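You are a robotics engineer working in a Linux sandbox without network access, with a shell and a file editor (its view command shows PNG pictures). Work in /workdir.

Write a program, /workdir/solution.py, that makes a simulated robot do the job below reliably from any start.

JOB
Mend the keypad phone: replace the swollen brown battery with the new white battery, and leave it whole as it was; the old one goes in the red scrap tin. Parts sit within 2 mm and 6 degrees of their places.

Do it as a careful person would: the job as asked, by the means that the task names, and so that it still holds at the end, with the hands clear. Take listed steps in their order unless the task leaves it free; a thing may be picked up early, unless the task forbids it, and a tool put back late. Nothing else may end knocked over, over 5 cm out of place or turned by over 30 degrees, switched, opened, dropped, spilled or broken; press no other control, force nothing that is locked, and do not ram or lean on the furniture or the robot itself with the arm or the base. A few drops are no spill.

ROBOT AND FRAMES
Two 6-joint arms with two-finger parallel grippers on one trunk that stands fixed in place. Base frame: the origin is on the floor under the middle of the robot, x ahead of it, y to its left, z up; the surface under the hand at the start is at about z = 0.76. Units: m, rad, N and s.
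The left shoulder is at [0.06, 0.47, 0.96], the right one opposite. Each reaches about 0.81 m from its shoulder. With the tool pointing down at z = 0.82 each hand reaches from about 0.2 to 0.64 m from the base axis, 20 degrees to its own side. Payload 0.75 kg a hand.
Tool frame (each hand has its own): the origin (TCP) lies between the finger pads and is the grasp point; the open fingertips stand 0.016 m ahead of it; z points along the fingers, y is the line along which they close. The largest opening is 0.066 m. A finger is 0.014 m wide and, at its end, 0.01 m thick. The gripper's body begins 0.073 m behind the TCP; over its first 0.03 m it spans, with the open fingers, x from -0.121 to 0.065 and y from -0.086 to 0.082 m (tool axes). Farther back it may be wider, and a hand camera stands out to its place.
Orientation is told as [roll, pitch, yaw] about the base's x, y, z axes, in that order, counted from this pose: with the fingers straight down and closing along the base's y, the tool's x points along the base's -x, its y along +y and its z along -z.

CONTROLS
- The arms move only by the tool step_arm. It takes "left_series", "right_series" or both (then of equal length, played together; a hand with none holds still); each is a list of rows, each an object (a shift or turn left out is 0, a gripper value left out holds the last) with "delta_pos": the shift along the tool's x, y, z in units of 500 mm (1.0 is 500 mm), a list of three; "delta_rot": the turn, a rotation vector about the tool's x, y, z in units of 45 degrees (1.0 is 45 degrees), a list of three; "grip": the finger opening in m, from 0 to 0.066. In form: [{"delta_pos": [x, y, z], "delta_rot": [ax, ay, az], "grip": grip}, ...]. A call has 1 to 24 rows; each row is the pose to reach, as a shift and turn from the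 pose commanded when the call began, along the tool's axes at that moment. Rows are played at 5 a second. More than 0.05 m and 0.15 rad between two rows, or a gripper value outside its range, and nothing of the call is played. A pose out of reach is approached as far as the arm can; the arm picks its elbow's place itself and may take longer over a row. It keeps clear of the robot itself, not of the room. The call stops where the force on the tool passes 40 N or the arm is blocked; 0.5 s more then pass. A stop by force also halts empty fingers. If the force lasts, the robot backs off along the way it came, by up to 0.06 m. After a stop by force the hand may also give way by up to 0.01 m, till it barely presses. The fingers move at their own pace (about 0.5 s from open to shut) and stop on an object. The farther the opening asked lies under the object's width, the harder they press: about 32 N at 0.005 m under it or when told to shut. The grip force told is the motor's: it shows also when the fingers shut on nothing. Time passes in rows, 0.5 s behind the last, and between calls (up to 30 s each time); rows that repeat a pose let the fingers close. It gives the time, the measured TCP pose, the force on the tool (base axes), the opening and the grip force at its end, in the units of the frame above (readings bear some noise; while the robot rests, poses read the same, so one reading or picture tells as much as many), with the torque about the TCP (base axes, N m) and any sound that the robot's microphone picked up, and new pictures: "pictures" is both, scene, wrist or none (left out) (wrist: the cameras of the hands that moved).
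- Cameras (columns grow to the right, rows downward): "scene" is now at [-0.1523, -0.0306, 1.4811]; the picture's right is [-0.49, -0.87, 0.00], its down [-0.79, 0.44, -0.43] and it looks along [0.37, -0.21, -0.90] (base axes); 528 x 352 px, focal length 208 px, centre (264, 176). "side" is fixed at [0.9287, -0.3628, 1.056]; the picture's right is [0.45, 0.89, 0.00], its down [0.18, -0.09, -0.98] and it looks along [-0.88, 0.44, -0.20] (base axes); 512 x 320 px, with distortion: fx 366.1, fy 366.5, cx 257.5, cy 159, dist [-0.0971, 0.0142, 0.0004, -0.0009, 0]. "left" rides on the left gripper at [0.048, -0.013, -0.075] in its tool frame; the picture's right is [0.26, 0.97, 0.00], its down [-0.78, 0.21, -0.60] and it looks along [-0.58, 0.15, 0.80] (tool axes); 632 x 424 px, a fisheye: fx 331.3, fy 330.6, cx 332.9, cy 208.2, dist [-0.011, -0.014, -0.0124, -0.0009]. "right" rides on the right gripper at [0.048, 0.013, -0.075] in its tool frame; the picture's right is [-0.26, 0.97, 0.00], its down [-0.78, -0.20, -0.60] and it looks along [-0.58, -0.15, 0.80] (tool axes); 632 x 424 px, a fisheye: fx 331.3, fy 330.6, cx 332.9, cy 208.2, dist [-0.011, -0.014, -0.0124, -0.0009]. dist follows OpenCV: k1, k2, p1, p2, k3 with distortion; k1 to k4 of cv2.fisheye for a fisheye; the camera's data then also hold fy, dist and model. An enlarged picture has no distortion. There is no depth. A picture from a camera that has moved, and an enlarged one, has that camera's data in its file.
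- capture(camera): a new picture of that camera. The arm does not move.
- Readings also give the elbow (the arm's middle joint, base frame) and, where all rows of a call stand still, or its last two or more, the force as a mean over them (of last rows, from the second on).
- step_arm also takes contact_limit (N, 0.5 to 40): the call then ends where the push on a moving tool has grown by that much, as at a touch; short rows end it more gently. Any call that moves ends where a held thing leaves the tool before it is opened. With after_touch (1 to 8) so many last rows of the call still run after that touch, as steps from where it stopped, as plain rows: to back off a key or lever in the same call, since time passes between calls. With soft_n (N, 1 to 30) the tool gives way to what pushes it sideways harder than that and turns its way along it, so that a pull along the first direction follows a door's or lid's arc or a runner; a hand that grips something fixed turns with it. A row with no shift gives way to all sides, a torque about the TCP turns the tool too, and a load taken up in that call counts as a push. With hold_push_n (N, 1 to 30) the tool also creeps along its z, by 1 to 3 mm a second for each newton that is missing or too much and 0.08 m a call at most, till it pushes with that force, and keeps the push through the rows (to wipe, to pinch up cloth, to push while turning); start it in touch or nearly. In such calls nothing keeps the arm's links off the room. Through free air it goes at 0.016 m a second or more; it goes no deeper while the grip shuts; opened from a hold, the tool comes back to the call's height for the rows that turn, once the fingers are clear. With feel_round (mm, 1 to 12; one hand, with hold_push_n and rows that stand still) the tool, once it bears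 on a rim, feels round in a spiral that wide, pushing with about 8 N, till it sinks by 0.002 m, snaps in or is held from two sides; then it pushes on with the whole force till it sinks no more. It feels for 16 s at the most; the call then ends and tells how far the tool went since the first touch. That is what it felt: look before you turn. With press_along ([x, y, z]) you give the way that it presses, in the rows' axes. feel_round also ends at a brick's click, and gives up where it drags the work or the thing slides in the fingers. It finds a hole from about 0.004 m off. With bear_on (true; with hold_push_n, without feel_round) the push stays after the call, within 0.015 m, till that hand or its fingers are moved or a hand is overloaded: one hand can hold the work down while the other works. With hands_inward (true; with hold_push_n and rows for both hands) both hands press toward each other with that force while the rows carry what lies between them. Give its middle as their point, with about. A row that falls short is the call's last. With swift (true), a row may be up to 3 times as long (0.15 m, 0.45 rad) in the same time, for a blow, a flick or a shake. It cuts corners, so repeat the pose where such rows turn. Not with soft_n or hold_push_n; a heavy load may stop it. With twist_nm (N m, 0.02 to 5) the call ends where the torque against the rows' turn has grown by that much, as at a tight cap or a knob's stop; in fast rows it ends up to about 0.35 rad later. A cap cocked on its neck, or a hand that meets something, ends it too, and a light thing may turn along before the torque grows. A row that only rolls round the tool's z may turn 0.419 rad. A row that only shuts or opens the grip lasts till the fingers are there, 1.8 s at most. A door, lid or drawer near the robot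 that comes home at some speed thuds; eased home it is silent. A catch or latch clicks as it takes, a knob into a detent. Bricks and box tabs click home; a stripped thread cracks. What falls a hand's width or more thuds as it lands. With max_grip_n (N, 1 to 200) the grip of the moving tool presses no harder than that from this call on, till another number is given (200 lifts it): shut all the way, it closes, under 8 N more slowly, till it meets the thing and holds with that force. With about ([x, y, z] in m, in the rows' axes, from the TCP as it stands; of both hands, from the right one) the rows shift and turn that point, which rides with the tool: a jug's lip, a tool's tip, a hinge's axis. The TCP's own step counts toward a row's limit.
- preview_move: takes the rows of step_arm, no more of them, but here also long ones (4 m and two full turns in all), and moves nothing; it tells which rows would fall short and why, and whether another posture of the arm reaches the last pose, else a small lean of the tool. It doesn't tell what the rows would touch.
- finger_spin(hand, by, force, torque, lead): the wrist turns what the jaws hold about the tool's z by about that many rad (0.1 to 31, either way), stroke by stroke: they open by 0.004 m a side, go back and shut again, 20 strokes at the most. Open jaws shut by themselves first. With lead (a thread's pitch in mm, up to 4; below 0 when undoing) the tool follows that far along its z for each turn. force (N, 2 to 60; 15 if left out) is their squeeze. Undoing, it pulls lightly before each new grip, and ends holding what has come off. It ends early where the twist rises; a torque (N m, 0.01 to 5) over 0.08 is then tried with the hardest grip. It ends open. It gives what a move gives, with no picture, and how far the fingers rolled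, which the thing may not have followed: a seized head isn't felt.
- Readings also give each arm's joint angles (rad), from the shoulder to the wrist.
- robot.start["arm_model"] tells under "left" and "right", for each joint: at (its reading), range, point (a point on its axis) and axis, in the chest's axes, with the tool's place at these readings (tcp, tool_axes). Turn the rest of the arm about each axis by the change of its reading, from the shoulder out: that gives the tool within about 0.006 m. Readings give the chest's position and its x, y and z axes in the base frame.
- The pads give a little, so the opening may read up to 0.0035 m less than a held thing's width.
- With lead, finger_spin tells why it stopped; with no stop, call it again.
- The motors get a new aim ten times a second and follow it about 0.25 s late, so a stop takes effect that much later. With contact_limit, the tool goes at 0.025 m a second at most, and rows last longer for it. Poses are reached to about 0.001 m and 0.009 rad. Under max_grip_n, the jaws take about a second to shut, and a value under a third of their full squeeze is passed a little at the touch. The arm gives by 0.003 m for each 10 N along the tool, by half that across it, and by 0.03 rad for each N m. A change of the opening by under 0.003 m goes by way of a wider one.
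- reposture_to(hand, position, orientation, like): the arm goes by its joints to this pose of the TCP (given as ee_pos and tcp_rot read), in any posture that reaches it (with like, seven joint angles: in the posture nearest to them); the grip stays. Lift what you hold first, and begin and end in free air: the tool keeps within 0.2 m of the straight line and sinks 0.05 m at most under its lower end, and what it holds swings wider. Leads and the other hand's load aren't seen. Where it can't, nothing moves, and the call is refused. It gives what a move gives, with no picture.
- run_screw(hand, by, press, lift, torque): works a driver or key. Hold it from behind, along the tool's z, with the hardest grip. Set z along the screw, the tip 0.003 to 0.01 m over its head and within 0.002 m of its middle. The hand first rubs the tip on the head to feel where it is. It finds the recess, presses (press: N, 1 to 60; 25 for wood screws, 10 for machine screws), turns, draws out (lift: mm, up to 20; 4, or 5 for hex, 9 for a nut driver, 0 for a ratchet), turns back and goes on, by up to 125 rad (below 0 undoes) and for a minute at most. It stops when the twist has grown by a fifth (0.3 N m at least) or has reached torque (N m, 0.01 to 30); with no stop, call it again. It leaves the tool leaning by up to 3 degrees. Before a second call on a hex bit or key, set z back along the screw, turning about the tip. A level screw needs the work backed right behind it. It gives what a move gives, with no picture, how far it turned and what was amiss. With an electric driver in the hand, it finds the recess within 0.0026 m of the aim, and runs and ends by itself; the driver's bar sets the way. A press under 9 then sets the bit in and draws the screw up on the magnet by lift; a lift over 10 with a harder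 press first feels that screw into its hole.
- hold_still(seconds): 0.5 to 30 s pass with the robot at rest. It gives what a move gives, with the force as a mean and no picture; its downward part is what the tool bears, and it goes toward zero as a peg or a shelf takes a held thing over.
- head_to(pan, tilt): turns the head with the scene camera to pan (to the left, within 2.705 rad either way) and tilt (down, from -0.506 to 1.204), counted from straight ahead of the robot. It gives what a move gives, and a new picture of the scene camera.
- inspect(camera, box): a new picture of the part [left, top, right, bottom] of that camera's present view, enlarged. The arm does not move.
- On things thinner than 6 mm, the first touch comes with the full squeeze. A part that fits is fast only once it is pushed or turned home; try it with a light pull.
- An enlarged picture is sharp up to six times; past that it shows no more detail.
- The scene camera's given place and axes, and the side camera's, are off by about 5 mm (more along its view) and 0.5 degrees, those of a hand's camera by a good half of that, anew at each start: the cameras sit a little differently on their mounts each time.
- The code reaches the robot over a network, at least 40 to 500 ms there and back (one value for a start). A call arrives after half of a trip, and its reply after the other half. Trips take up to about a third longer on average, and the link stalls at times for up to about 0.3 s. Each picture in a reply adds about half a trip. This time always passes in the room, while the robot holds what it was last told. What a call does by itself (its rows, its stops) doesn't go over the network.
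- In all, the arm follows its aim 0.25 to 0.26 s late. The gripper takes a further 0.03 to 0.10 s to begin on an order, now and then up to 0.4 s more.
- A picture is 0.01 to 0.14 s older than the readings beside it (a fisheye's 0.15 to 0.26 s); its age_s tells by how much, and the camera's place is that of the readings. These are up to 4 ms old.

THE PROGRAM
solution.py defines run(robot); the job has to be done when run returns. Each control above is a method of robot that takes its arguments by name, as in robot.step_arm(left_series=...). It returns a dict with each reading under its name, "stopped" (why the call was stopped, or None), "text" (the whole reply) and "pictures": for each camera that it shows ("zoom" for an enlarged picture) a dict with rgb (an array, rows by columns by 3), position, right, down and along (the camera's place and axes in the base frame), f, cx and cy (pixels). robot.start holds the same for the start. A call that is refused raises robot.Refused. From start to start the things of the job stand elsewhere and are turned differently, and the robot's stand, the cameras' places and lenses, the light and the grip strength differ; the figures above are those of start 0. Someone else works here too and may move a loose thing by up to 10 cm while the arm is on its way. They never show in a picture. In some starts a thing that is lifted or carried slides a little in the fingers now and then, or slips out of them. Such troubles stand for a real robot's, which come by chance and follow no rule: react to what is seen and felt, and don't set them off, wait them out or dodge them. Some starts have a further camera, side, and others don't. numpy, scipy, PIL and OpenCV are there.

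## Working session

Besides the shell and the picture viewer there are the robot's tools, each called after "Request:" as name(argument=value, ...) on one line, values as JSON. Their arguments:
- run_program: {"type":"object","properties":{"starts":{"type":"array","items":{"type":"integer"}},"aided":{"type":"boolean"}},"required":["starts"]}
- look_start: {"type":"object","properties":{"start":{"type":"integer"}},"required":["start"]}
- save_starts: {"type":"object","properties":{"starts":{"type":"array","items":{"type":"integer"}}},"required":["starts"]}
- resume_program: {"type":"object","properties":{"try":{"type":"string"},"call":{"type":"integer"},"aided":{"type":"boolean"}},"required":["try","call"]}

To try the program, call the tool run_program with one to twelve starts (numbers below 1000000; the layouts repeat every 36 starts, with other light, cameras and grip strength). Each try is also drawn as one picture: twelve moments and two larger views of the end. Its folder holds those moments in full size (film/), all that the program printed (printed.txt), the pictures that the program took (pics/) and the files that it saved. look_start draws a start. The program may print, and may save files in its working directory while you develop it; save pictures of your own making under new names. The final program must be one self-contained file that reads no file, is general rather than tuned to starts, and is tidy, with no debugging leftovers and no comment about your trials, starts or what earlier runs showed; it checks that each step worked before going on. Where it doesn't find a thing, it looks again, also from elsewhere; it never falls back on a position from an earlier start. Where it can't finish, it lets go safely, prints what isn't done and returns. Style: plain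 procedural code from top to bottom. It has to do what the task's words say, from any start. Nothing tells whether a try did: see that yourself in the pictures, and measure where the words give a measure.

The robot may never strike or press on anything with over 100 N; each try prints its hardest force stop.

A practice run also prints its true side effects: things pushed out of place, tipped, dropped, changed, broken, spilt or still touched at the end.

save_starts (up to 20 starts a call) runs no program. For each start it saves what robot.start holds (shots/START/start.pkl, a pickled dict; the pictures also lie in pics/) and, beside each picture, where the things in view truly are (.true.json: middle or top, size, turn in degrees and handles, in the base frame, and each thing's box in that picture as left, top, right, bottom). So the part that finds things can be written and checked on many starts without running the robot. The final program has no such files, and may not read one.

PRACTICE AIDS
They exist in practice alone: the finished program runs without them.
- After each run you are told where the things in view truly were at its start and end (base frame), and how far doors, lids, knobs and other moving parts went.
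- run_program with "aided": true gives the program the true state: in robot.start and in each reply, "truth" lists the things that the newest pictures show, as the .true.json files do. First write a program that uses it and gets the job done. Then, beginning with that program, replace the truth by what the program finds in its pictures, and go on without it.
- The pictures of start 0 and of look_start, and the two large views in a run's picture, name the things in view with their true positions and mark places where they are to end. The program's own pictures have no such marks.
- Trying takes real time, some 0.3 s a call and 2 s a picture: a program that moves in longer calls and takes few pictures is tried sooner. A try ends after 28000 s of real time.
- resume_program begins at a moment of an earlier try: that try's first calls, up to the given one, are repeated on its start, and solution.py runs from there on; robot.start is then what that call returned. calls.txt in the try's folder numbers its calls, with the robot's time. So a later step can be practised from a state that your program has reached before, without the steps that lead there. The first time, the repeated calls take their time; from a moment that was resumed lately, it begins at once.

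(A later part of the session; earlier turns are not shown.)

```bash
cd /workdir && wc -l a_*.py dev.py && cat a_arm.py
```

```text
  188 a_arm.py
  286 a_do.py
  131 a_find.py
  155 a_plan.py
  189 a_see.py
  134 a_things.py
   52 dev.py
 1135 total
import numpy as np
import cv2

TABLE = 0.76
DOWN = np.diag([-1.0, 1.0, -1.0])
HANDS, PLACES, HEARD = {}, {}, []
HOVER, UNFIT = 0.045, 100

# The arm: its turning joints, the link behind each, and how soft and sticky they are.
TURNING = [0, 1, 3, 4, 5, 6]
LINKS = np.array([[0, 0, 0], [0.0596, 0, 0.3], [0, 0, 0.3], [0, 0, 0], [0, 0, 0], [0, 0, 0.1997]])
STIFFNESS = np.array([160.0, 200.0, 300.0, 100.0, 100.0, 16.0])
DEAD_BAND = np.array([0.003, 0.02, 0.0065, 0.0035, 0.0036, 0.004])
LEAST_TURN = np.array([0.0015, 0.002, 0.003, 0.004, 0.004, 0.006])
SAG = np.array([0, 0.047, 0, 0.06, 0.04, 0])
TIP, TIP_IN_VIEW = np.array([0, 0, 0.016]), np.array([0.0035, 0, 0.016])
WIDE = 0.066


class Setback(Exception):
    """An attempt went wrong, and its step has to begin anew."""


# ---------------------------------------------------------------- frames

def turn(v):
    return cv2.Rodrigues(np.asarray(v, float))[0]


def turn_of(R):
    v = np.array([R[2, 1] - R[1, 2], R[0, 2] - R[2, 0], R[1, 0] - R[0, 1]]) / 2
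    s, c = np.linalg.norm(v), (np.trace(R) - 1) / 2
    return v * np.arctan2(s, c) / s if s > 1e-7 else cv2.Rodrigues(R)[0].ravel()


def frame(p=(0, 0, 0), R=np.eye(3)):
    T = np.eye(4)
    T[:3, :3], T[:3, 3] = R, p
    return T


def level(p, yaw):
    return frame(p, turn([0, 0, yaw]))


def heading(T):
    return np.arctan2(T[1, 0], T[0, 0])


def raised(T, height):
    return frame([0, 0, height]) @ T


def inv(T):
    return frame(-T[:3, :3].T @ T[:3, 3], T[:3, :3].T)


def apply(T, P):
    return (T[..., :3, :3] @ np.swapaxes(P, -1, -2) + T[..., :3, 3:]).swapaxes(-1, -2)


def gap(A, B):
    return np.r_[B[:3, 3] - A[:3, 3], turn_of(B[:3, :3] @ A[:3, :3].T)]


def near(A, B, distance, angle):
    e = gap(A, B)
    return np.linalg.norm(e[:3]) < distance and np.linalg.norm(e[3:]) < angle


def between(A, B, u):
    e = gap(A, B) * u
    return frame(A[:3, 3] + e[:3], turn(e[3:]) @ A[:3, :3])


def camera_pose(pic):
    u, _, v = np.linalg.svd(np.array([pic['right'], pic['down'], pic['along']]).T)
    return frame(pic['position'], u @ v)


# ---------------------------------------------------------------- the arms

def forward(hand, q):
    """The tool's pose at these joint angles, with each joint's axis and place."""
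    R, p, axes, points = np.eye(3), hand['shoulder'], [], []
    for axis, angle, link in zip(hand['axes'], q, LINKS):
        axes.append(R @ axis)
        points.append(p)
        R = R @ turn(axis * angle)
        p = p + R @ link
    return frame(p, R), np.array(axes), np.array(points)


def joints_for(hand, T):
    """The joint angles for a pose, or for each of many."""
    upper, fore, kink = np.linalg.norm(LINKS[1]), LINKS[2, 2], np.arctan2(LINKS[1, 0], LINKS[1, 2])
    x, y, z = np.moveaxis(T[..., :3, 3] - T[..., :3, :3] @ LINKS[5] - hand['shoulder'], -1, 0)
    bend = np.arccos(np.clip((x * x + y * y + z * z - upper ** 2 - fore ** 2) / (2 * upper * fore), -1, 0.98))
    swing = np.arctan2(y, x)
    dip = np.arctan2(np.hypot(x, y), z) - np.arctan2(fore * np.sin(bend), upper + fore * np.cos(bend))
    a, b, c, d = np.cos(swing), np.sin(swing), np.cos(dip + bend), np.sin(dip + bend)
    M = np.moveaxis([[c * a, c * b, -d], [-b, a, 0 * a], [d * a, d * b, c]], (0, 1), (-2, -1)) @ T[..., :3, :3]
    s = hand['axes'][0, 2]
    return np.stack([s * swing, dip - kink, bend + kink, s * np.arctan2(M[..., 1, 2], M[..., 0, 2]),
                     np.arccos(np.clip(M[..., 2, 2], -1, 1)), s * np.arctan2(M[..., 2, 1], -M[..., 2, 0])], -1)


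def aim_for(hand, q, ahead=0):
    """The pose to command so that the soft joints come to these angles under the arm's own weight."""
    T, axes, points = forward(hand, q)
    return forward(hand, q + hand['bias'] + SAG * np.cross(axes, T[:3, 3] - points)[:, 2] + ahead)[0]


def note(reply):
    for name, hand in HANDS.items():
        hand['q'] = np.array(reply[name + '_joint angles'])[TURNING]
        hand['pose'] = forward(hand, hand['q'])[0]
        hand['opening'] = reply[name + '_opening']
    HEARD.append(str(reply.get('heard') or ''))
    return reply


def set_up(robot):
    for name, side in (('left', 1), ('right', -1)):
        HANDS[name] = dict(name=name, side=side, bias=np.zeros(6), load=None, held=np.eye(4), offset=np.eye(4), parked=False, sighted=False,
                           limits=np.array(robot.start['arm_model'][name]['range'])[TURNING],
                           shoulder=np.array(robot.start['chest position']) + [0.06, 0.47 * side, 0],
                           axes=np.array([[0, 0, -side], [0, 1, 0], [0, 1, 0], [0, 0, -side], [0, 1, 0], [0, 0, -side]], float))
    note(robot.start)
    for name, hand in HANDS.items():
        hand['aim'] = hand['pose']
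        hand['eye'] = inv(hand['pose']) @ camera_pose(robot.start['pictures'][name])


def play(robot, hand, aims, grip=None, **options):
    """Sends the poses as rows, with more between them where they lie far apart."""
    path, hand['parked'] = [hand['aim']], False
    for T in aims:
        start = path[-1]
        e = gap(start, T)
        n = int(max(np.linalg.norm(e[:3]) / 0.045, np.linalg.norm(e[3:]) / 0.14)) + 1
        path += [between(start, T, (k + 1) / n) for k in range(n)]
    for first in range(1, len(path), 24):
        rows = []
        for T in path[first:first + 24]:
            d = inv(hand['aim']) @ T
            rows.append({'delta_pos': (d[:3, 3] / 0.5).tolist(), 'delta_rot': (turn_of(d[:3, :3]) / (np.pi / 4)).tolist()})
            if grip is not None:
                rows[-1]['grip'] = float(grip)
        reply = note(robot.step_arm(**{hand['name'] + '_series': rows}, **options))
        hand['aim'] = T
        if reply['stopped'] or 'as far as' in reply['text']:
            hand['aim'] = hand['pose']
            raise Setback(f"the {hand['name']} arm stopped short: {reply['stopped'] or 'out of reach'}")
    return reply


def move(robot, hand, goals, step=0.025, grip=None, learn=False):
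    """Straight moves to a goal or through several. Each joint is aimed ahead by the lag of its friction, and eased at the end."""
    aims, start, q = [], hand['pose'], hand['q']
    for goal in np.reshape(goals, (-1, 4, 4)):
        first, last = q, joints_for(hand, goal)
        n = int(max(np.linalg.norm(gap(start, goal)[:3]) / step, np.abs(last - first).max() / min(0.12, step * 8))) + 1
        for u in np.arange(1, n + 1) / n:
            T = forward(hand, first + u * (last - first))[0]
            T[:3, 3] = start[:3, 3] + u * (goal[:3, 3] - start[:3, 3])
            q, before = joints_for(hand, T), q
            aims.append(aim_for(hand, q, DEAD_BAND * np.clip((q - before) * n / LEAST_TURN, -1, 1)))
        aims.append(aims[-1])
        start = goal
    reply = play(robot, hand, aims + [aims[-1], aim_for(hand, q)], grip)
    MOVES.append((hand['name'], len(LOG) - 1, learn, first, q, hand['q'], hand['bias']))  #D
    if learn:
        hand['bias'] = hand['bias'] + 0.65 * (np.abs(q - first) > LEAST_TURN) * np.clip(q - hand['q'], -0.02, 0.02)
    return reply


def set_grip(robot, hand, opening, **options):
    return play(robot, hand, [hand['aim']] * 3, opening, **options)


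def press(robot, hand, pose, force, rows=4):
    """Leans the aim so far beyond the pose that the fingertips press with this force."""
    q = joints_for(hand, pose)
    _, axes, points = forward(hand, q)
    give = np.cross(axes, apply(pose, TIP[None]) - points) @ force / STIFFNESS
    aim = aim_for(hand, q, give + np.clip(give, -DEAD_BAND, DEAD_BAND))
    return play(robot, hand, [between(hand['aim'], aim, (k + 1) / rows) for k in range(rows)])
```

```bash
cd /workdir && cat a_things.py a_see.py
```

```text
# ---------------------------------------------------------------- the things
# A thing's frame lies in the middle of its top, x along its length: the phone's at its cover, toward its head,
# a battery's toward its contacts. Drawings are in mm. Colours are brightness, green over red and green over blue.

BRIGHT, GREENER, GREYER = np.array([1.0, 0, 0]), np.array([0, 0.5, 0]), np.array([0, 1.5, -1.0])
TEAL, GREY, PALE, RED = (0.45, 0.57, -0.08), (-0.13, 0.09, -0.06), (0.05, 0.1, -0.08), (0.07, -0.42, 0)
WOOD = (0, -0.11, 0.08)
WHITE, BEIGE, BLACK, GOLD = (0.9, 0.11, -0.07), (0.65, 0.08, 0.03), (-0.25, 0.1, -0.07), (0.6, 0, 0.12)


def lines(ends, kind, step=1.5):
    """Points along straight edges, each with its direction and the colour step from its right to its left."""
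    rows = []
    for a, b in np.array(ends, float):
        length = np.linalg.norm(b - a)
        n = int(length / step) + 1
        rows += [[*(a + (b - a) * (k + 0.5) / n) / 1000, *(b - a) / length, *kind] for k in range(n)]
    return np.array(rows)


def oblong(x0, x1, y0, y1, z):
    c = [(x0, y0, z), (x1, y0, z), (x1, y1, z), (x0, y1, z)]
    return [(c[k], c[(k + 1) % 4]) for k in range(4)]


def outline(x0, x1, width, radius, top, bottom, bevel, kind, eye):
    """The silhouette of a rounded slab as the eye sees it."""
    sides = oblong(x0 + radius, x1 - radius, radius - width / 2, width / 2 - radius, top)
    E = []
    for k, (a, b) in enumerate(sides):
        arc = [np.add(b, radius * np.array([np.cos(t), np.sin(t), 0])) for t in (k - 1 + np.linspace(0, 1, 5)) * np.pi / 2]
        E += [lines([(arc[0] + np.subtract(a, b), arc[0])], kind, 2), lines(list(zip(arc, arc[1:]))[:int(radius // 2 > 0) * 4] or [(arc[0], arc[4])], kind, 3)]
    E = np.vstack(E)
    out = np.cross(E[:, 3:6], [0, 0, 1])
    sight = eye - E[:, :3]
    facing = (sight * out).sum(1)
    slope = np.arctan2(np.abs(facing), sight[:, 2])
    E[:, :3] -= out * (bevel / 1000 * (1 - np.cos(slope)))[:, None]
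    inset = bevel * (1 - np.sin(slope))
    E[:, 2] = np.where(facing > 0, bottom + inset, top - inset) / 1000
    return E


PAR = dict(c_len=78.7, c_w=50.0, c_r=5.8, c_h=8.8, c_b=0.7,
           b_h=5.0, b_b=0.2, b_r=0.8, b_s0=18.8, b_g0=21.8, b_gw=1.35, b_w=34.0, b_l=26.6,
           p_x0=-39.3, p_x1=76.55, p_w=50.0, p_r=7.6, p_deck=-6.9, p_b=1.7, p_hb=2.1, p_bot=-14.3,
           s_x0=44.85, s_x1=51.9, s_w=0.65, s_p=3.0, w_z=-4.1, g_x1=29.4, g_w=1.15, g_z=-4.15,
           w_x1=-29.3, w_x2=26.4, w_y0=18.35, bay_x=-1.2, bay_y=0.0, bay_z=-3.2,
           l_x0=-23.45, l_x1=-3.4, l_w=14.0, m_x0=4.45, m_x1=20.5, m_w=13.0, l_z=-8.0)


def cover_edges(eye):
    p = PAR
    return outline(-p['c_len'] / 2, p['c_len'] / 2, p['c_w'], p['c_r'], 0, -p['c_h'], p['c_b'], GREENER, eye)


def battery_edges(eye):
    p = PAR
    rim = outline(-p['b_l'], p['b_l'], p['b_w'], p['b_r'], 0, -p['b_h'], p['b_b'], BRIGHT, eye)
    top = lines(oblong(-26.3, 26.3, -16.7, 16.7, -0.1), BRIGHT, 2)
    sight = eye - top[:, :3]
    rim = np.vstack([rim, top[(np.cross(top[:, 3:6], [0, 0, 1]) * sight).sum(1) > 0.2 * sight[:, 2]]])
    E = [rim[(rim[:, 0] < 0.019) | (rim[:, 2] < -0.002)], lines([((p['b_s0'], -16, 0), (p['b_s0'], 16, 0))], BRIGHT)]
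    for y in (-4, -8, -12):
        a, _, b, c = oblong(p['b_g0'], 25.6, y - p['b_gw'], y + p['b_gw'], 0)
        E.append(lines([a, b, c], BRIGHT, 1))
    return np.vstack(E)


def face_edges(eye):
    E = battery_edges(eye)
    return E[E[:, 2] > -0.002]


def head_edges(eye):
    p = PAR
    head = outline(p['p_x0'], p['p_x1'], p['p_w'], p['p_r'], 0, p['p_bot'], p['p_hb'], GREYER, eye)
    return np.vstack([head[head[:, 0] > 0.046]] + [lines(oblong(p['s_x0'], p['s_x1'], y - p['s_w'], y + p['s_w'], 0), BRIGHT, 2.5) for y in p['s_p'] * np.arange(-3, 4)])


def whole_edges(eye):
    cover = cover_edges(eye)
    return np.vstack([cover[cover[:, 0] < 0.035], lines([((39.1, -17, -0.3), (39.1, 17, -0.3))], GREENER, 2), head_edges(eye)])


def phone_edges(eye):
    p = PAR
    body = outline(p['p_x0'], p['p_x1'], p['p_w'], p['p_r'], p['p_deck'], p['p_bot'], p['p_b'], GREYER, eye)
    E = [head_edges(eye), body[body[:, 0] < 0.034]]
    z = p['w_z']
    for y in (-4, -8, -12):
        E.append(lines(oblong(p['g_x1'] - 2.9, p['g_x1'], y - p['g_w'], y + p['g_w'], p['g_z'])[:3], BRIGHT))
    walls = [((p['w_x1'], -17, z), (p['w_x1'], 17, z)), ((p['w_x2'], 17, z), (p['w_x2'], -1, z))]
    for a, b in ((-27.5, -16.4), (12.5, 25)):
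        walls += [((a, p['w_y0'], z), (b, p['w_y0'], z)), ((b, -p['w_y0'], z), (a, -p['w_y0'], z))]
    return np.vstack(E + [lines(walls, BRIGHT)])


def empty_edges(eye):
    p = PAR
    return np.vstack([phone_edges(eye), lines(oblong(p['l_x0'], p['l_x1'], -p['l_w'], p['l_w'], p['l_z']) + oblong(p['m_x0'], p['m_x1'], -p['m_w'], p['m_w'], p['l_z']), BRIGHT, 2.3)])


def loaded_edges(eye):
    return np.vstack([phone_edges(eye), face_edges(eye - BAY[:3, 3]) + np.r_[BAY[:3, 3], [0] * 6]])


def battery_looks(colour, x=0, depth=5):
    return [(x - 26.5, x + 26.5, -17, 17, depth, colour), (x + 19, x + 26, -16.6, 16.6, 0, BLACK),
            (x + 22, x + 26.5, -13, -3, 0, GOLD), (x - 21, x - 14.4, -10.3, 10.3, 0, (0.55, 0.1, -0.07))]


HEAD_LOOKS = [(-39.3, 76.7, -25, 25, 16, GREY), (44.4, 51.4, -9.6, 9.6, 0, (0.25, 0.1, -0.07))]
BAY_LOOKS = [(-37, -29, -19, 19, 0, PALE), (26, 35, -22, 22, 0, PALE), (25, 29, -13, -3, 0, GOLD)]
COVER = dict(name='cover', box=(-0.0393, 0.0393, 0.025, 0.0085), middle=0, depth=0.0065, squeeze=20, edges=cover_edges, looks=[(-39.3, 39.3, -25, 25, 8, TEAL)])
NEW = dict(name='new battery', box=(-0.0265, 0.0265, 0.017, 0.0053), middle=0, depth=0.0043, squeeze=15, edges=battery_edges, looks=battery_looks(WHITE))
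OLD = dict(NEW, name='old battery', looks=battery_looks(BEIGE))
TIN = dict(name='tin', box=(-0.06, 0.06, 0.045, 0.028), edges=lambda eye: outline(-60, 60, 90, 8, 0, -28, 1, -GREENER, eye),
           looks=[(-60, 60, -45, 45, 18, RED)])
PHONE = dict(name='phone', box=(-0.0393, 0.0767, 0.025, 0.016), middle=0.015, depth=0.013, squeeze=25, edges=phone_edges, looks=HEAD_LOOKS + BAY_LOOKS)
EMPTY = dict(PHONE, edges=empty_edges, looks=PHONE['looks'] + [(-24, -4, -14, 14, 0, WHITE), (4, 20, -13, 13, 0, (0.6, 0.08, -0.04))])
WITH_OLD = dict(PHONE, edges=loaded_edges, looks=PHONE['looks'] + battery_looks(BEIGE, -2, 0))
WITH_NEW = dict(WITH_OLD, looks=PHONE['looks'] + battery_looks(WHITE, -2, 0))
WHOLE = dict(PHONE, edges=whole_edges, looks=HEAD_LOOKS + COVER['looks'], weight=0.75)
BAY = frame([-0.0012, 0, -0.0032])
BENCH = frame([0.42, 0, TABLE])
HEAD = np.array([0.055, 0, 0])


def corners(thing, margin=0):
    x0, x1, y, depth = thing['box']
    return np.array([[a, b, c] for a in (x0 - margin, x1 + margin) for b in (-y - margin, y + margin) for c in (0, -depth)])


# ---------------------------------------------------------------- pictures

def pixels(pic, P):
    x, y, z = P[..., 0], P[..., 1], P[..., 2]
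    if pic.get('model') == 'fisheye':
        r = np.hypot(x, y) + 1e-12
        t = np.arctan2(r, z)
        g = t * np.polyval([*pic['dist'][::-1], 1], t * t) / r
    else:
        g = 1 / np.maximum(z, 1e-4)
    return np.stack([pic['cx'] + pic['f'] * x * g, pic['cy'] + pic.get('fy', pic['f']) * y * g], -1)


def sample(img, uv):
    uv = uv.astype(np.float32)
    return cv2.remap(img, uv[..., 0], uv[..., 1], cv2.INTER_LINEAR, borderMode=cv2.BORDER_REPLICATE)


def zoom(robot, camera, lens, P):
    """An enlarged picture that holds the points P (in the camera's frame), with its colours."""
    uv = pixels(lens, P)
    size = lens['rgb'].shape[1::-1]
    lo = np.clip(uv.min(0), 0, np.subtract(size, 40))
    hi = np.clip(uv.max(0), lo + 40, size)
    return coloured(robot.inspect(camera=camera, box=[int(v) for v in (*lo, *hi)])['pictures']['zoom'])


def coloured(pic):
    r, g, b = cv2.split(cv2.GaussianBlur(pic['rgb'].astype(np.float32), (0, 0), 0.8) + 12)
    light = r + g + b
    return dict(pic, colours=np.dstack([light / np.median(light), (g - r) / (g + r), (g - b) / (g + b)]))


def hand_picture(robot, hand, P):
    """The hand camera's picture of the points P, with its place and a mask of what the fingers and their load leave free."""
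    place = hand['pose'] @ hand['eye']
    pic = zoom(robot, hand['name'], robot.start['pictures'][hand['name']], apply(inv(place), P))
    y = hand['opening'] / 2
    fingers = [TIP_IN_VIEW + [[a * x, s * (y + b * out + 0.001 * (2 * b - 1)), z] for a in (-1, 1) for b in (0, 1)
                      for x, out, z in ((0.0062, 0.002, 0.001), (0.02, 0.024, -0.045))] for s in (-1, 1)]
    return dict(pic, place=place, free=unhidden(pic, [apply(inv(hand['eye']), F) for F in fingers]))


def unhidden(pic, bodies):
    free = np.ones(pic['rgb'].shape[:2], np.float32)
    for P in bodies:
        cv2.fillConvexPoly(free, cv2.convexHull(np.clip(pixels(pic, P), -2e4, 2e4).astype(np.int32)), 0)
    free[:3], free[-3:], free[:, :3], free[:, -3:] = 0, 0, 0, 0
    return free


def overhead(pic, plane, reach, cell):
    """The picture's colours on a square of the plane, less those of the bare table, and where the picture shows it."""
    s = np.arange(-round(reach / cell), round(reach / cell) + 1) * cell
    x, y = np.meshgrid(s, s)
    uv = pixels(pic, apply(inv(pic['place']) @ plane, np.dstack([x, y, 0 * x])))
    blur = 0.4 * np.linalg.norm(np.diff(uv[len(s) // 2, len(s) // 2:][:2], axis=0))
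    C, shown = sample(cv2.GaussianBlur(pic['colours'], (0, 0), np.clip(blur, 0.3, 8)), uv), sample(pic['free'], uv) > 0.99
    C[..., 0] = np.log(C[..., 0])
    brown = shown & (C[..., 1] < -0.045) & (C[..., 1] > -0.22)
    C -= np.median(C[brown], 0) if brown.sum() > 50 else np.float32(WOOD)
    return C * shown[..., None], shown


def evened(colours):
    """Scales colours so that faint differences count beside strong ones."""
    return (np.arcsinh(np.multiply(colours, [1, 20, 15])) * [3, 1, 1]).astype(np.float32)


def drawing(thing, slant, cell):
    """The thing on the bare table, with the sides that show at this slant, and the drawing's first corner."""
    P = corners(thing, 0.007)
    P = P[:, :2] - P[:, 2:] * slant
    x, y = np.meshgrid(*(np.arange(lo, hi, cell) for lo, hi in zip(P.min(0), P.max(0))))
    img = np.zeros(x.shape + (3,), np.float32)
    for x0, x1, y0, y1, depth, colour in thing['looks']:
        for d in np.linspace(depth, 0, int(depth / 4) + 1 + (depth > 0)):
            u, v = x * 1000 - d * slant[0], y * 1000 - d * slant[1]
            part = np.prod(np.clip(np.array([np.minimum(u - x0, x1 - u), np.minimum(v - y0, y1 - v)]) / cell / 1000 + 0.5, 0, 1), 0)
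            img += part[..., None] * (evened(np.subtract(colour, [0.45 * (d > 0), 0, 0])) - img)
    return img - img.mean((0, 1)), P.min(0)


def search(pic, thing, guess, reach, yaws, cell):
    """The pose, near the guess and in its plane, at which the thing's drawing best matches what the picture shows, after its score."""
    C, shown = overhead(pic, guess, reach + np.linalg.norm(corners(thing, 0.015), axis=1).max(), cell)
    blue = (C[..., 1] > 0.2) & (C[..., 2] < -0.26 * C[..., 1])
    C = evened(C) * (1 - cv2.blur(blue.astype(np.float32), (3, 3)))[..., None]
    layers = [C, (C * C).sum(2), shown.astype(np.float32)]
    n, best = len(C) // 2, (-1, guess)
    for yaw in yaws:
        plane = guess @ level([0, 0, 0], yaw)
        eye = (inv(plane) @ pic['place'])[:3, 3]
        D, corner = drawing(thing, np.clip(eye[:2] / eye[2], -1.5, 1.5), cell)
        img, squared, shown = (cv2.warpAffine(v, cv2.getRotationMatrix2D((n, n), np.degrees(yaw), 1), C.shape[:2]) for v in layers)
        match = cv2.matchTemplate(img, D, cv2.TM_CCORR)
        sums, squares, area = (cv2.boxFilter(v, -1, D.shape[1::-1], anchor=(0, 0), normalize=False)[:match.shape[0], :match.shape[1]]
                               for v in (img, squared, shown + 1e-3))
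        drawn = np.dstack([cv2.matchTemplate(shown, v, cv2.TM_CCORR) for v in (*cv2.split(D), (D * D).sum(2))])
        spread = squares + drawn[..., 3] - ((sums ** 2).sum(2) + (drawn[..., :3] ** 2).sum(2)) / area
        score = 2.1 * (match - (sums * drawn[..., :3]).sum(2) / area) / (spread + 0.1 * (D * D).sum())
        x, y = np.meshgrid(*((np.arange(m) - n) * cell - c for m, c in zip(score.shape[::-1], corner)))
        k = np.argmax(np.where(np.hypot(x, y) <= reach, score, -1))
        if score.flat[k] > best[0]:
            best = (score.flat[k], plane @ frame([x.flat[k], y.flat[k], 0]))
    return best


def across(pic, T, E):
    """The edge points in the picture, with the ways along and across their edges."""
    uv = pixels(pic, apply(T, E[:, :3]))
    t = pixels(pic, apply(T, E[:, :3] + 1e-4 * E[:, 3:6])) - uv
    t /= np.linalg.norm(t, axis=1, keepdims=True) + 1e-12
    return uv, t, t[:, ::-1] * [1, -1]


def edge_steps(pic, T, E, reach):
    """For each edge point: the place of the best fitting colour step across it, the way across, and the step's strength."""
    uv, t, n = across(pic, T, E)
    s = np.arange(-reach - 1, reach + 1.01, 0.5)
    profile = sum(sample(pic['colours'], uv[:, None] + s[None, :, None] * n[:, None] + a * t[:, None]) for a in (-3, -1.5, 0, 1.5, 3)) / 5
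    g = ((profile[:, 4:] - profile[:, :-4]) * E[:, None, 6:]).sum(2)
    s = s[2:-2]
    k = np.clip(np.argmax(g * np.exp(-0.5 * (s / reach) ** 2), 1), 1, len(s) - 2)
    a, b, c = (g[np.arange(len(k)), k + i] for i in (-1, 0, 1))
    d = s[k] + 0.5 * np.clip(0.5 * (a - c) / np.minimum(a - 2 * b + c, -1e-6), -1, 1)
    return uv + d[:, None] * n, n, b


def best_shifts(pic, edges, guess, reach, depth=0):
    """The three distinct shifts of the guess, in its own axes, that lay its edges best on the picture's."""
    T = inv(pic['place']) @ guess
    E = edges(inv(T)[:3, 3])
    steps = [np.arange(-round(r / 0.0006), round(r / 0.0006) + 1) * 0.0006 for r in (reach, reach, depth)]
    shifts = np.stack(np.meshgrid(*steps), -1).reshape(-1, 3)
    n = 3 * across(pic, T, E)[2]
    uv = pixels(pic, apply(T, E[None, :, :3] + shifts[:, None]))
    step = ((sample(pic['colours'], uv + n) - sample(pic['colours'], uv - n)) * E[:, 6:]).sum(2)
    score, best = (np.clip(step, -0.25, 0.25) * sample(pic['free'], uv)).sum(1), []
    for _ in range(3):
        best.append(shifts[score.argmax()])
        score[np.linalg.norm(shifts - best[-1], axis=1) < 0.002] = -np.inf
    return best


def fit(pic, edges, guess, doubt, shift=(0, 0, 0), reaches=(10, 6, 4, 3, 2)):
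    """Refines a pose by the thing's edges, held near the guess by the doubt (m, rad). Also gives the share of edges that agree."""
    start, sigma = inv(pic['place']) @ guess, np.repeat(doubt, 3)
    x = np.r_[shift, 0, 0, 0] / sigma

    def posed(x):
        return start @ frame(x[:3] * sigma[:3], turn(x[3:] * sigma[3:]))

    for reach in reaches:
        E = edges(inv(posed(x))[:3, 3])
        E = E[sample(pic['free'], pixels(pic, apply(posed(x), E[None, :, :3])))[0] > 0.99]
        if len(E) < 12:
            return guess, 0
        found, n, strength = edge_steps(pic, posed(x), E, reach)
        sure = np.clip(strength / 0.06, 0, 1)

        def misses(x):
            return ((pixels(pic, apply(posed(x), E[:, :3])) - found) * n).sum(1)

        for _ in range(4):
            r = misses(x)
            J = np.stack([(misses(x + 1e-3 * e) - r) / 1e-3 for e in np.eye(6)], 1)
            w = sure ** 2 / ((reach / 4) ** 2 + r ** 2) / 4
            x = x - np.linalg.solve(J.T @ (J * w[:, None]) + np.eye(6), J.T @ (w * r) + x)
    agrees, lengthwise = (np.abs(misses(x)) < 1) & (sure > 0.4), np.abs(E[:, 3]) > 0.7
    return pic['place'] @ posed(x), min([agrees.mean()] + [agrees[k].mean() + 0.2 for k in (lengthwise, ~lengthwise) if k.sum() > 7])


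def find_camera(robot, hand):
    """Finds where the hand's camera really sits, from its view of the open fingertips."""
    ends = []
    for s in (-1, 1):
        a, b = (TIP_IN_VIEW * 1000 + [x, s * (hand['opening'] * 500 - 0.1), 0] for x in (5, -5))
        c = a + [0, s * 1.7, 0]
        ends += [pair[::s] for pair in ((c + [2.4, s * 5.1, -12], c), (a, b), (b, b + [-5.4, s * 1.45, -15]))]
    E = lines(ends, GREYER - BRIGHT, 1.0)
    pic = hand_picture(robot, hand, apply(hand['pose'], E[:, :3] * [2, 1.25, 1]))
    pic['free'] = unhidden(pic, [])
    tool, share = fit(pic, lambda eye: E, hand['pose'], (0.003, 0.002), best_shifts(pic, lambda eye: E, hand['pose'], 0.007, 0.007)[0])
    log('eye', hand['name'], mm(inv(hand['pose']) @ tool), share)  #D
    if share > 0.7:
        hand['eye'], hand['sighted'] = inv(tool) @ pic['place'], True
```

```bash
cd /workdir && cat a_find.py a_plan.py
```

```text
# ---------------------------------------------------------------- finding things

def track(pic, thing, guess, doubt):
    """The pose of a thing that is known to within some mm, and the share of its edges that agree."""
    best = (guess, 0)
    for shift in best_shifts(pic, thing['edges'], guess, 0.0045):
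        if best[1] < 0.93:
            found = fit(pic, thing['edges'], guess, doubt, shift)
            best = found if found[1] > best[1] + 0.03 else best
    seen(pic, thing, guess, *best)  #D
    return best


def identify(pic, thing, guess, reach, halves=(0,)):
    """Likewise for a thing that is only roughly known and may lie aslant."""
    best, rng = (guess, 0), np.random.default_rng(0)
    matches = [search(pic, thing, guess, reach, half + np.radians(np.arange(-15, 16, 3)), 0.001) for half in halves]
    starts = [T for score, T in sorted(matches, key=lambda match: -match[0]) if score > 0.25]
    for k in range(16 * len(starts)):
        if best[1] < 0.93:
            start = best[0] if k % 4 == 3 else starts[k % 4 % len(starts)]
            start = start @ frame(rng.normal(0, 0.002 * (k > 1), 3), turn(rng.normal(0, 0.12 * (k > 1), 3) * [1, 1, 0.1]))
            found = fit(pic, thing['edges'], start, (0.01, 0.1), reaches=(30, 20, 12, 8, 5, 3, 2)[k // 4 % 3:])
            best = found if found[1] > best[1] + 0.03 else best
    seen(pic, thing, guess, *best)  #D
    return best


def follow(pic, thing, guess, doubt, reach):
    """Tracks a thing, and seeks it farther off where that fits badly."""
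    best = track(pic, thing, guess, doubt)
    found = identify(pic, thing, guess, reach) if best[1] < 0.82 else best
    return found if found[1] > best[1] + 0.12 else best


def peer(robot, hand, P=np.zeros((0, 3))):
    """The hand's picture of the points P. It also tells how the load sits in the fingers, and leaves the load out."""
    if not hand['load']:
        return hand_picture(robot, hand, P)
    thing, T = hand['load'], hand['pose'] @ hand['held']
    pic = hand_picture(robot, hand, np.vstack([P, apply(T, corners(thing, 0.006))]))
    found, share = follow(pic, thing, T, (0.003, 0.03), 0.012)
    if share < 0.45 or not has_hold(hand, thing):
        raise Setback(f"the {thing['name']} does not sit in the fingers as it should")
    hand['held'] = inv(hand['pose']) @ found
    return dict(pic, free=pic['free'] * unhidden(pic, [apply(inv(pic['place']) @ found, corners(thing, 0.0006))]))


def look(robot, hand, thing, guess, rough=False):
    """The thing's pose as the hand's camera sees it."""
    pic = peer(robot, hand, apply(guess, corners(thing, 0.025 if rough else 0.008)))
    halves = (0, np.pi) if thing['edges'] is battery_edges else (0,)
    T, share = identify(pic, thing, guess, 0.025, halves) if rough else follow(pic, thing, guess, (0.0015, 0.008), 0.025)
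    if share < 0.5:
        raise Setback(f"the {thing['name']} is not where it was")
    PLACES[thing['name']] = T
    return T


def sits(robot, hand, T, body, part, place, slack):
    """Whether the hand's camera sees a part in its place on the phone, each told by its edges."""
    pic = peer(robot, hand, apply(T, corners(PHONE, 0.008)))
    T, share = track(pic, dict(PHONE, edges=body), T, (0.0015, 0.008))
    found, part_share = track(pic, dict(PHONE, edges=part), T @ place, (0.0015, 0.03))
    log('   sits', mm(inv(T @ place) @ found), share, part_share)  #D
    return min(share, part_share) > 0.55 and near(found, T @ place, slack, 30 * slack)


def park(robot, hand):
    """Draws the hand back and takes it out of the scene camera's view."""
    home = frame([0.30, 0.36 * hand['side'], 0.98], DOWN)
    if not hand['parked']:
        back = (TABLE + 0.08 - hand['pose'][2, 3]) / -hand['pose'][2, 2]
        if back > 0.005:
            move(robot, hand, hand['pose'] @ frame([0, 0, -back]), 0.015)
        move(robot, hand, home, 0.04, WIDE)
        note(robot.reposture_to(hand=hand['name'], position=home[:3, 3].tolist(), orientation=[0, 0, 0],
                                like=np.insert(joints_for(hand, home), 2, 0).tolist()))
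        hand.update(aim=between(home, hand['pose'], 0.5), parked=True)
    if not hand['sighted']:
        find_camera(robot, hand)


def bench_corners():
    return apply(BENCH, np.array([[x, y, 0] for x in (-0.23, 0.23) for y in (-0.32, 0.32)]))


def survey(robot):
    """The scene camera's picture of the bench. It also finds the tin."""
    lens = robot.head_to(pan=0, tilt=0.95)['pictures']['scene']
    view = zoom(robot, 'scene', lens, apply(inv(camera_pose(lens)), bench_corners()))
    view = dict(view, place=camera_pose(view), free=unhidden(view, []))
    VIEWS.append((len(LOG) - 1, dict(PLACES)))  #D
    find(robot, view, [TIN], 0.35)
    return view


def from_above(robot, hand):
    """A hand camera's picture of its half of the bench."""
    move(robot, hand, frame([0.27, 0.1 * hand['side'], 1.03], DOWN), 0.04)
    pic = hand_picture(robot, hand, apply(BENCH, np.array([[x, y * hand['side'], 0] for x in (-0.2, 0.2) for y in (-0.08, 0.3)])))
    park(robot, hand)
    return pic


def spy(view, thing, around, reach):
    """The score and pose of the thing's best match on the table, near a pose."""
    start = level([*around[:2, 3], TABLE + thing['box'][3]], heading(around))
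    T = search(view, thing, start, reach, np.radians(np.arange(0, 360, 15)), 0.003)[1]
    yaws = np.radians(np.arange(-9, 10, 3))
    score, T = search(view, thing, T, 0.008, np.r_[yaws, yaws + np.pi], 0.001)
    log('   spy', model_name(thing), reach, float(score), mm(T)[[0, 1, 5]])  #D
    return score * thing.get('weight', 1), T


def find(robot, view, forms, least, but=None):
    """Which of its forms a thing has, and its pose, passing over a like thing. Where the scene does not show it, the hands look."""
    name = forms[0]['name']
    last = PLACES.get(name, BENCH)
    for hand in (None, *HANDS.values()):
        pic = from_above(robot, hand) if hand else view
        if but in PLACES:
            pic = dict(pic, free=pic['free'] * unhidden(pic, [apply(inv(pic['place']) @ PLACES[but], corners(NEW, 0.004))]))
        score, T, form = max(((*spy(pic, form, *area), form) for form in forms for area in ((last, 0.02), (BENCH, 0.28))), key=lambda b: b[0])
        if score > least:
            mistaken = name != 'phone' and name in PLACES and T[:3, 0] @ last[:3, 0] < 0
            PLACES[name] = T @ level([0, 0, 0], np.pi * mistaken)
            return form, PLACES[name]
    raise Setback(f"the {name} is not to be seen")


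# ---------------------------------------------------------------- room and reach

def hand_balls(T, opening):
    """The hand at a pose, or at each of many, as balls (x, y, z, radius), the fingers' fourteen first."""
    y = opening / 2
    finger = [(0, y + 0.003, 0.009, 0.007), (0.003, y + 0.006, 0, 0.009), (0.002, y + 0.011, -0.014, 0.015)]
    finger += [(x, y + 0.016, z, 0.016) for x in (-0.014, 0.015) for z in (-0.034, -0.052)]
    body = [(0, y, -0.085, 0.023) for y in np.linspace(-0.064, 0.064, 7)] + [(-0.028, 0, -0.092, 0.02), (0.025, 0, -0.092, 0.02)]
    body += [(x, y, z, r) for y in (-0.013, 0.013)
             for x, z, r in ((0.048, -0.082, 0.015), (-0.103, -0.111, 0.021), (-0.08, -0.121, 0.021), (-0.055, -0.122, 0.021))]
    wrist = [(-0.008, 0, -0.115, 0.04), (-0.008, 0, -0.15, 0.04), (0, 0, -0.195, 0.038)]
    B = np.vstack([finger, np.multiply(finger, [1, -1, 1, 1]), body, wrist])
    return np.insert(apply(T, B[:, :3]), 3, B[:, 3], axis=-1)


def arm_balls(hand, T, opening):
    elbow, wrist = forward(hand, joints_for(hand, T))[2][2:4]
    return np.vstack([hand_balls(T, opening), np.linspace([*elbow, 0.036], [*wrist, 0.036], 7)])


def clearance(A, B):
    return (np.linalg.norm(A[:, None, :3] - B[:, :3], axis=2) - A[:, None, 3] - B[:, 3]).min()


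def lack(value, ample, least):
    """Zero for an ample value, rising to one at the least that will do, and far more below that."""
    short = np.maximum(0, (ample - value) / (ample - least))
    return short ** 2 + UNFIT * (short > 1)


def strain(hand, T, opening):
    """How ill a pose, or each of many, suits the arm: by stretch, joint limits and room over the table, the tin and the trunk."""
    q, B = joints_for(hand, T), hand_balls(T, opening)
    P, radius = B[..., :3], B[..., 3]
    in_tin = apply(inv(PLACES['tin']), P)
    outside = np.abs(in_tin[..., :2]) - TIN['box'][1:3] + 0.0015
    to_wall = np.linalg.norm(np.maximum(outside, 0), axis=-1) + np.minimum(outside.max(-1), 0)
    to_trunk = np.linalg.norm(np.maximum(P[..., ::2] - [0.17, 0.83], 0), axis=-1)
    return (lack(q[..., 2], 1.2, 0.55) + lack(q[..., 4], 0.6, 0.3)
            + lack(np.minimum(q - hand['limits'][:, 0], hand['limits'][:, 1] - q).min(-1), 0.3, 0.1)
            + lack((P[..., 2] - radius)[..., 14:].min(-1) - TABLE, 0.055, 0.035)
            + lack((np.hypot(to_wall, np.maximum(in_tin[..., 2], 0)) - radius).min(-1), 0.012, -0.012)
            + lack((to_trunk - radius).min(-1), 0.03, 0.005))


def tips_at(p, R):
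    """The tool's pose with the fingertips at p, turned by R from straight down."""
    return frame(p, R @ DOWN) @ frame(-TIP)


def touching(p, R):
    """Likewise, with the lowest corner of the shut fingertips at p."""
    return tips_at(p, R) @ frame(np.tanh(10 * (R @ DOWN)[2]) * [0.007, 0.005, 0])


def holds(thing):
    """The ways to hold a thing by its sides, as the tool's poses in its frame, each after its cost."""
    return [(pitch ** 2 + 0.15 * flip,
             tips_at([thing['middle'], 0, 0.007 * abs(np.sin(pitch)) - thing['depth']], turn([0, 0, flip * np.pi]) @ turn([0, pitch, 0])))
            for flip in (0, 1) for pitch in (-0.6, -0.45, -0.3, -0.15, 0, 0.15, 0.3, 0.45)]


def open_for(thing):
    return 2 * thing['box'][2] + 0.01


def hold_strain(hand, thing, T):
    return np.maximum(strain(hand, T, open_for(thing)), strain(hand, raised(T, HOVER), open_for(thing)))


def ways_to_hold(thing, poses):
    """The hands and holds that suit a thing at one of these poses, the best first, each after its cost."""
    ways = [(cost + hold_strain(hand, thing, poses @ hold).min(), hand, hold) for hand in HANDS.values() for cost, hold in holds(thing)]
    return sorted((way for way in ways if way[0] < UNFIT), key=lambda way: way[0])


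def plan_opening(phones, costs):
    """The best of these poses of the phone, the hand and hold for its cover, and the hand and pose for its head, after their cost."""
    leans = np.array([touching(HEAD, turn(lean * np.array([-np.sin(way), np.cos(way), 0])) @ turn([0, 0, way + yaw]))
                      for way in np.radians(np.arange(-90, 91, 15)) for lean in np.radians([12, 24, 36]) for yaw in np.radians([-45, 0, 45])])
    pinning = {name: 0.5 * np.array([strain(hand, phones @ lean, 0) for lean in leans]) for name, hand in HANDS.items()}
    plans = [(UNFIT,)]
    for cost, hold in holds(COVER):
        swept = np.vstack([hand_balls(raised(hold, height), open_for(COVER)) for height in (0, HOVER / 2, HOVER)])
        crowding = lack(np.array([clearance(swept, hand_balls(lean, 0)) for lean in leans]), 0.035, 0.015)
        for worker, holder in (list(HANDS.values()), list(HANDS.values())[::-1]):
            total = costs + cost + hold_strain(worker, COVER, phones @ hold) + pinning[holder['name']] + crowding[:, None]
            lean, k = np.unravel_index(total.argmin(), total.shape)
            if clearance(arm_balls(worker, raised(phones[k] @ hold, 0.02), WIDE), arm_balls(holder, phones[k] @ leans[lean], 0)) > 0.012:
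                plans.append((total.min(), phones[k], worker, hold, holder, leans[lean]))
    return min(plans, key=lambda plan: plan[0])


def free_spots(view, thing, T):
    """Poses for a thing that now lies at T, on bare table with room for the fingers, and the cost of each."""
    C, shown = overhead(view, BENCH, 0.3, 0.003)
    bare = (shown & (np.abs(C[..., 1]) < 0.045) & (np.abs(C[..., 2]) < 0.06)).astype(np.uint8)

    def cells(P):
        return np.clip(np.round((P[..., :2] - BENCH[:2, 3] + 0.3) / 0.003), 0, len(bare) - 1).astype(np.int32)

    if thing['name'] == 'phone':
        cv2.fillConvexPoly(bare, cv2.convexHull(cells(apply(T, corners(thing, 0.012)))), 1)
    elif 'home' in PLACES:
        cv2.fillConvexPoly(bare, cv2.convexHull(cells(apply(PLACES['home'], corners(PHONE)))), 0)
    room = cv2.distanceTransform(bare, cv2.DIST_L2, 3) * 0.003
    x0, x1, y, height = thing['box']
    print_ = [[a, b, 0] for a in np.linspace(x0, x1, 7) for b in np.linspace(-y, y, 4)] + [[thing['middle'], s * (y + 0.012), 0] for s in (-1, 1)]
    turned = [turn([0, 0, heading(T) + yaw]) for yaw in np.radians(np.arange(0, 360, 22.5))]
    spots = np.array([frame([a, b, TABLE + height], R) for a in np.arange(0.26, 0.56, 0.015) for b in np.arange(-0.21, 0.22, 0.015) for R in turned])
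    at = cells(apply(spots, np.array(print_)))
    cost = (lack(room[at[..., 1], at[..., 0]].min(1), 0.03, 0.008) + 2 * np.linalg.norm(spots[:, :2, 3] - T[:2, 3], axis=1)
            + 0.1 * (1 - spots[:, :3, 0] @ T[:3, 0]))
    if cost.min() > UNFIT:
        raise Setback(f"there is no room to put the {thing['name']} down")
    return spots[cost < UNFIT], cost[cost < UNFIT]


def plan_stop(view, thing, T, ways, goals):
    """A hand, hold and free spot to lay a thing down, so that it can be taken from there to a goal, after their cost."""
    spots, costs = free_spots(view, thing, T)
    onward = np.min([cost + hold_strain(hand, thing, spots @ hold) for cost, hand, hold in ways_to_hold(thing, goals)[:3]] + [costs + UNFIT], 0)
    plans = []
    for cost, hand, hold in ways:
        total = cost + costs + np.minimum(onward, 5) + 0.5 * hold_strain(hand, thing, spots @ hold)
        plans.append((total.min(), hand, hold, spots[total.argmin()]))
    return min(plans, key=lambda plan: plan[0])


def plan_carry(view, thing, T, goals):
    """The hand and hold to take a thing, a free spot for it, and its goal; None for that where it must go by way of the spot."""
    ways = ways_to_hold(thing, T)
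    if not ways:
        raise Setback(f"the {thing['name']} is out of reach")
    costs = np.array([cost + hold_strain(hand, thing, goals @ hold) for cost, hand, hold in ways])
    way, goal = np.unravel_index(costs.argmin(), costs.shape)
    stop = plan_stop(view, thing, T, ways[:4], goals)
    log('   plan', thing['name'], 'direct', costs.min(), ways[way][1]['name'], hd(ways[way][2]), 'stop', stop[0], stop[1]['name'], hd(stop[2]))  #D
    if costs.min() > stop[0] + 0.4:
        return *stop[1:], None
    return *plan_stop(view, thing, T, [ways[way]], goals)[1:], goals[goal]


def plan_shift(view, phone):
    """A hand, hold and spot to move the phone to where both hands can work on it, after their cost."""
    spots, costs = free_spots(view, WHOLE, phone)
    plans = [(UNFIT,)]
    for cost, hand, hold in ways_to_hold(WHOLE, phone)[:1]:
        costs = costs + 0.5 * (cost + hold_strain(hand, WHOLE, spots @ hold))
        easy = np.argsort(costs + 4 * np.abs(spots[:, 1, 3]))[:400]
        total, *plan = plan_opening(spots[easy], costs[easy])
        plans += [(total, hand, hold, spot) for spot in plan[:1]]
    return min(plans, key=lambda plan: plan[0])
```

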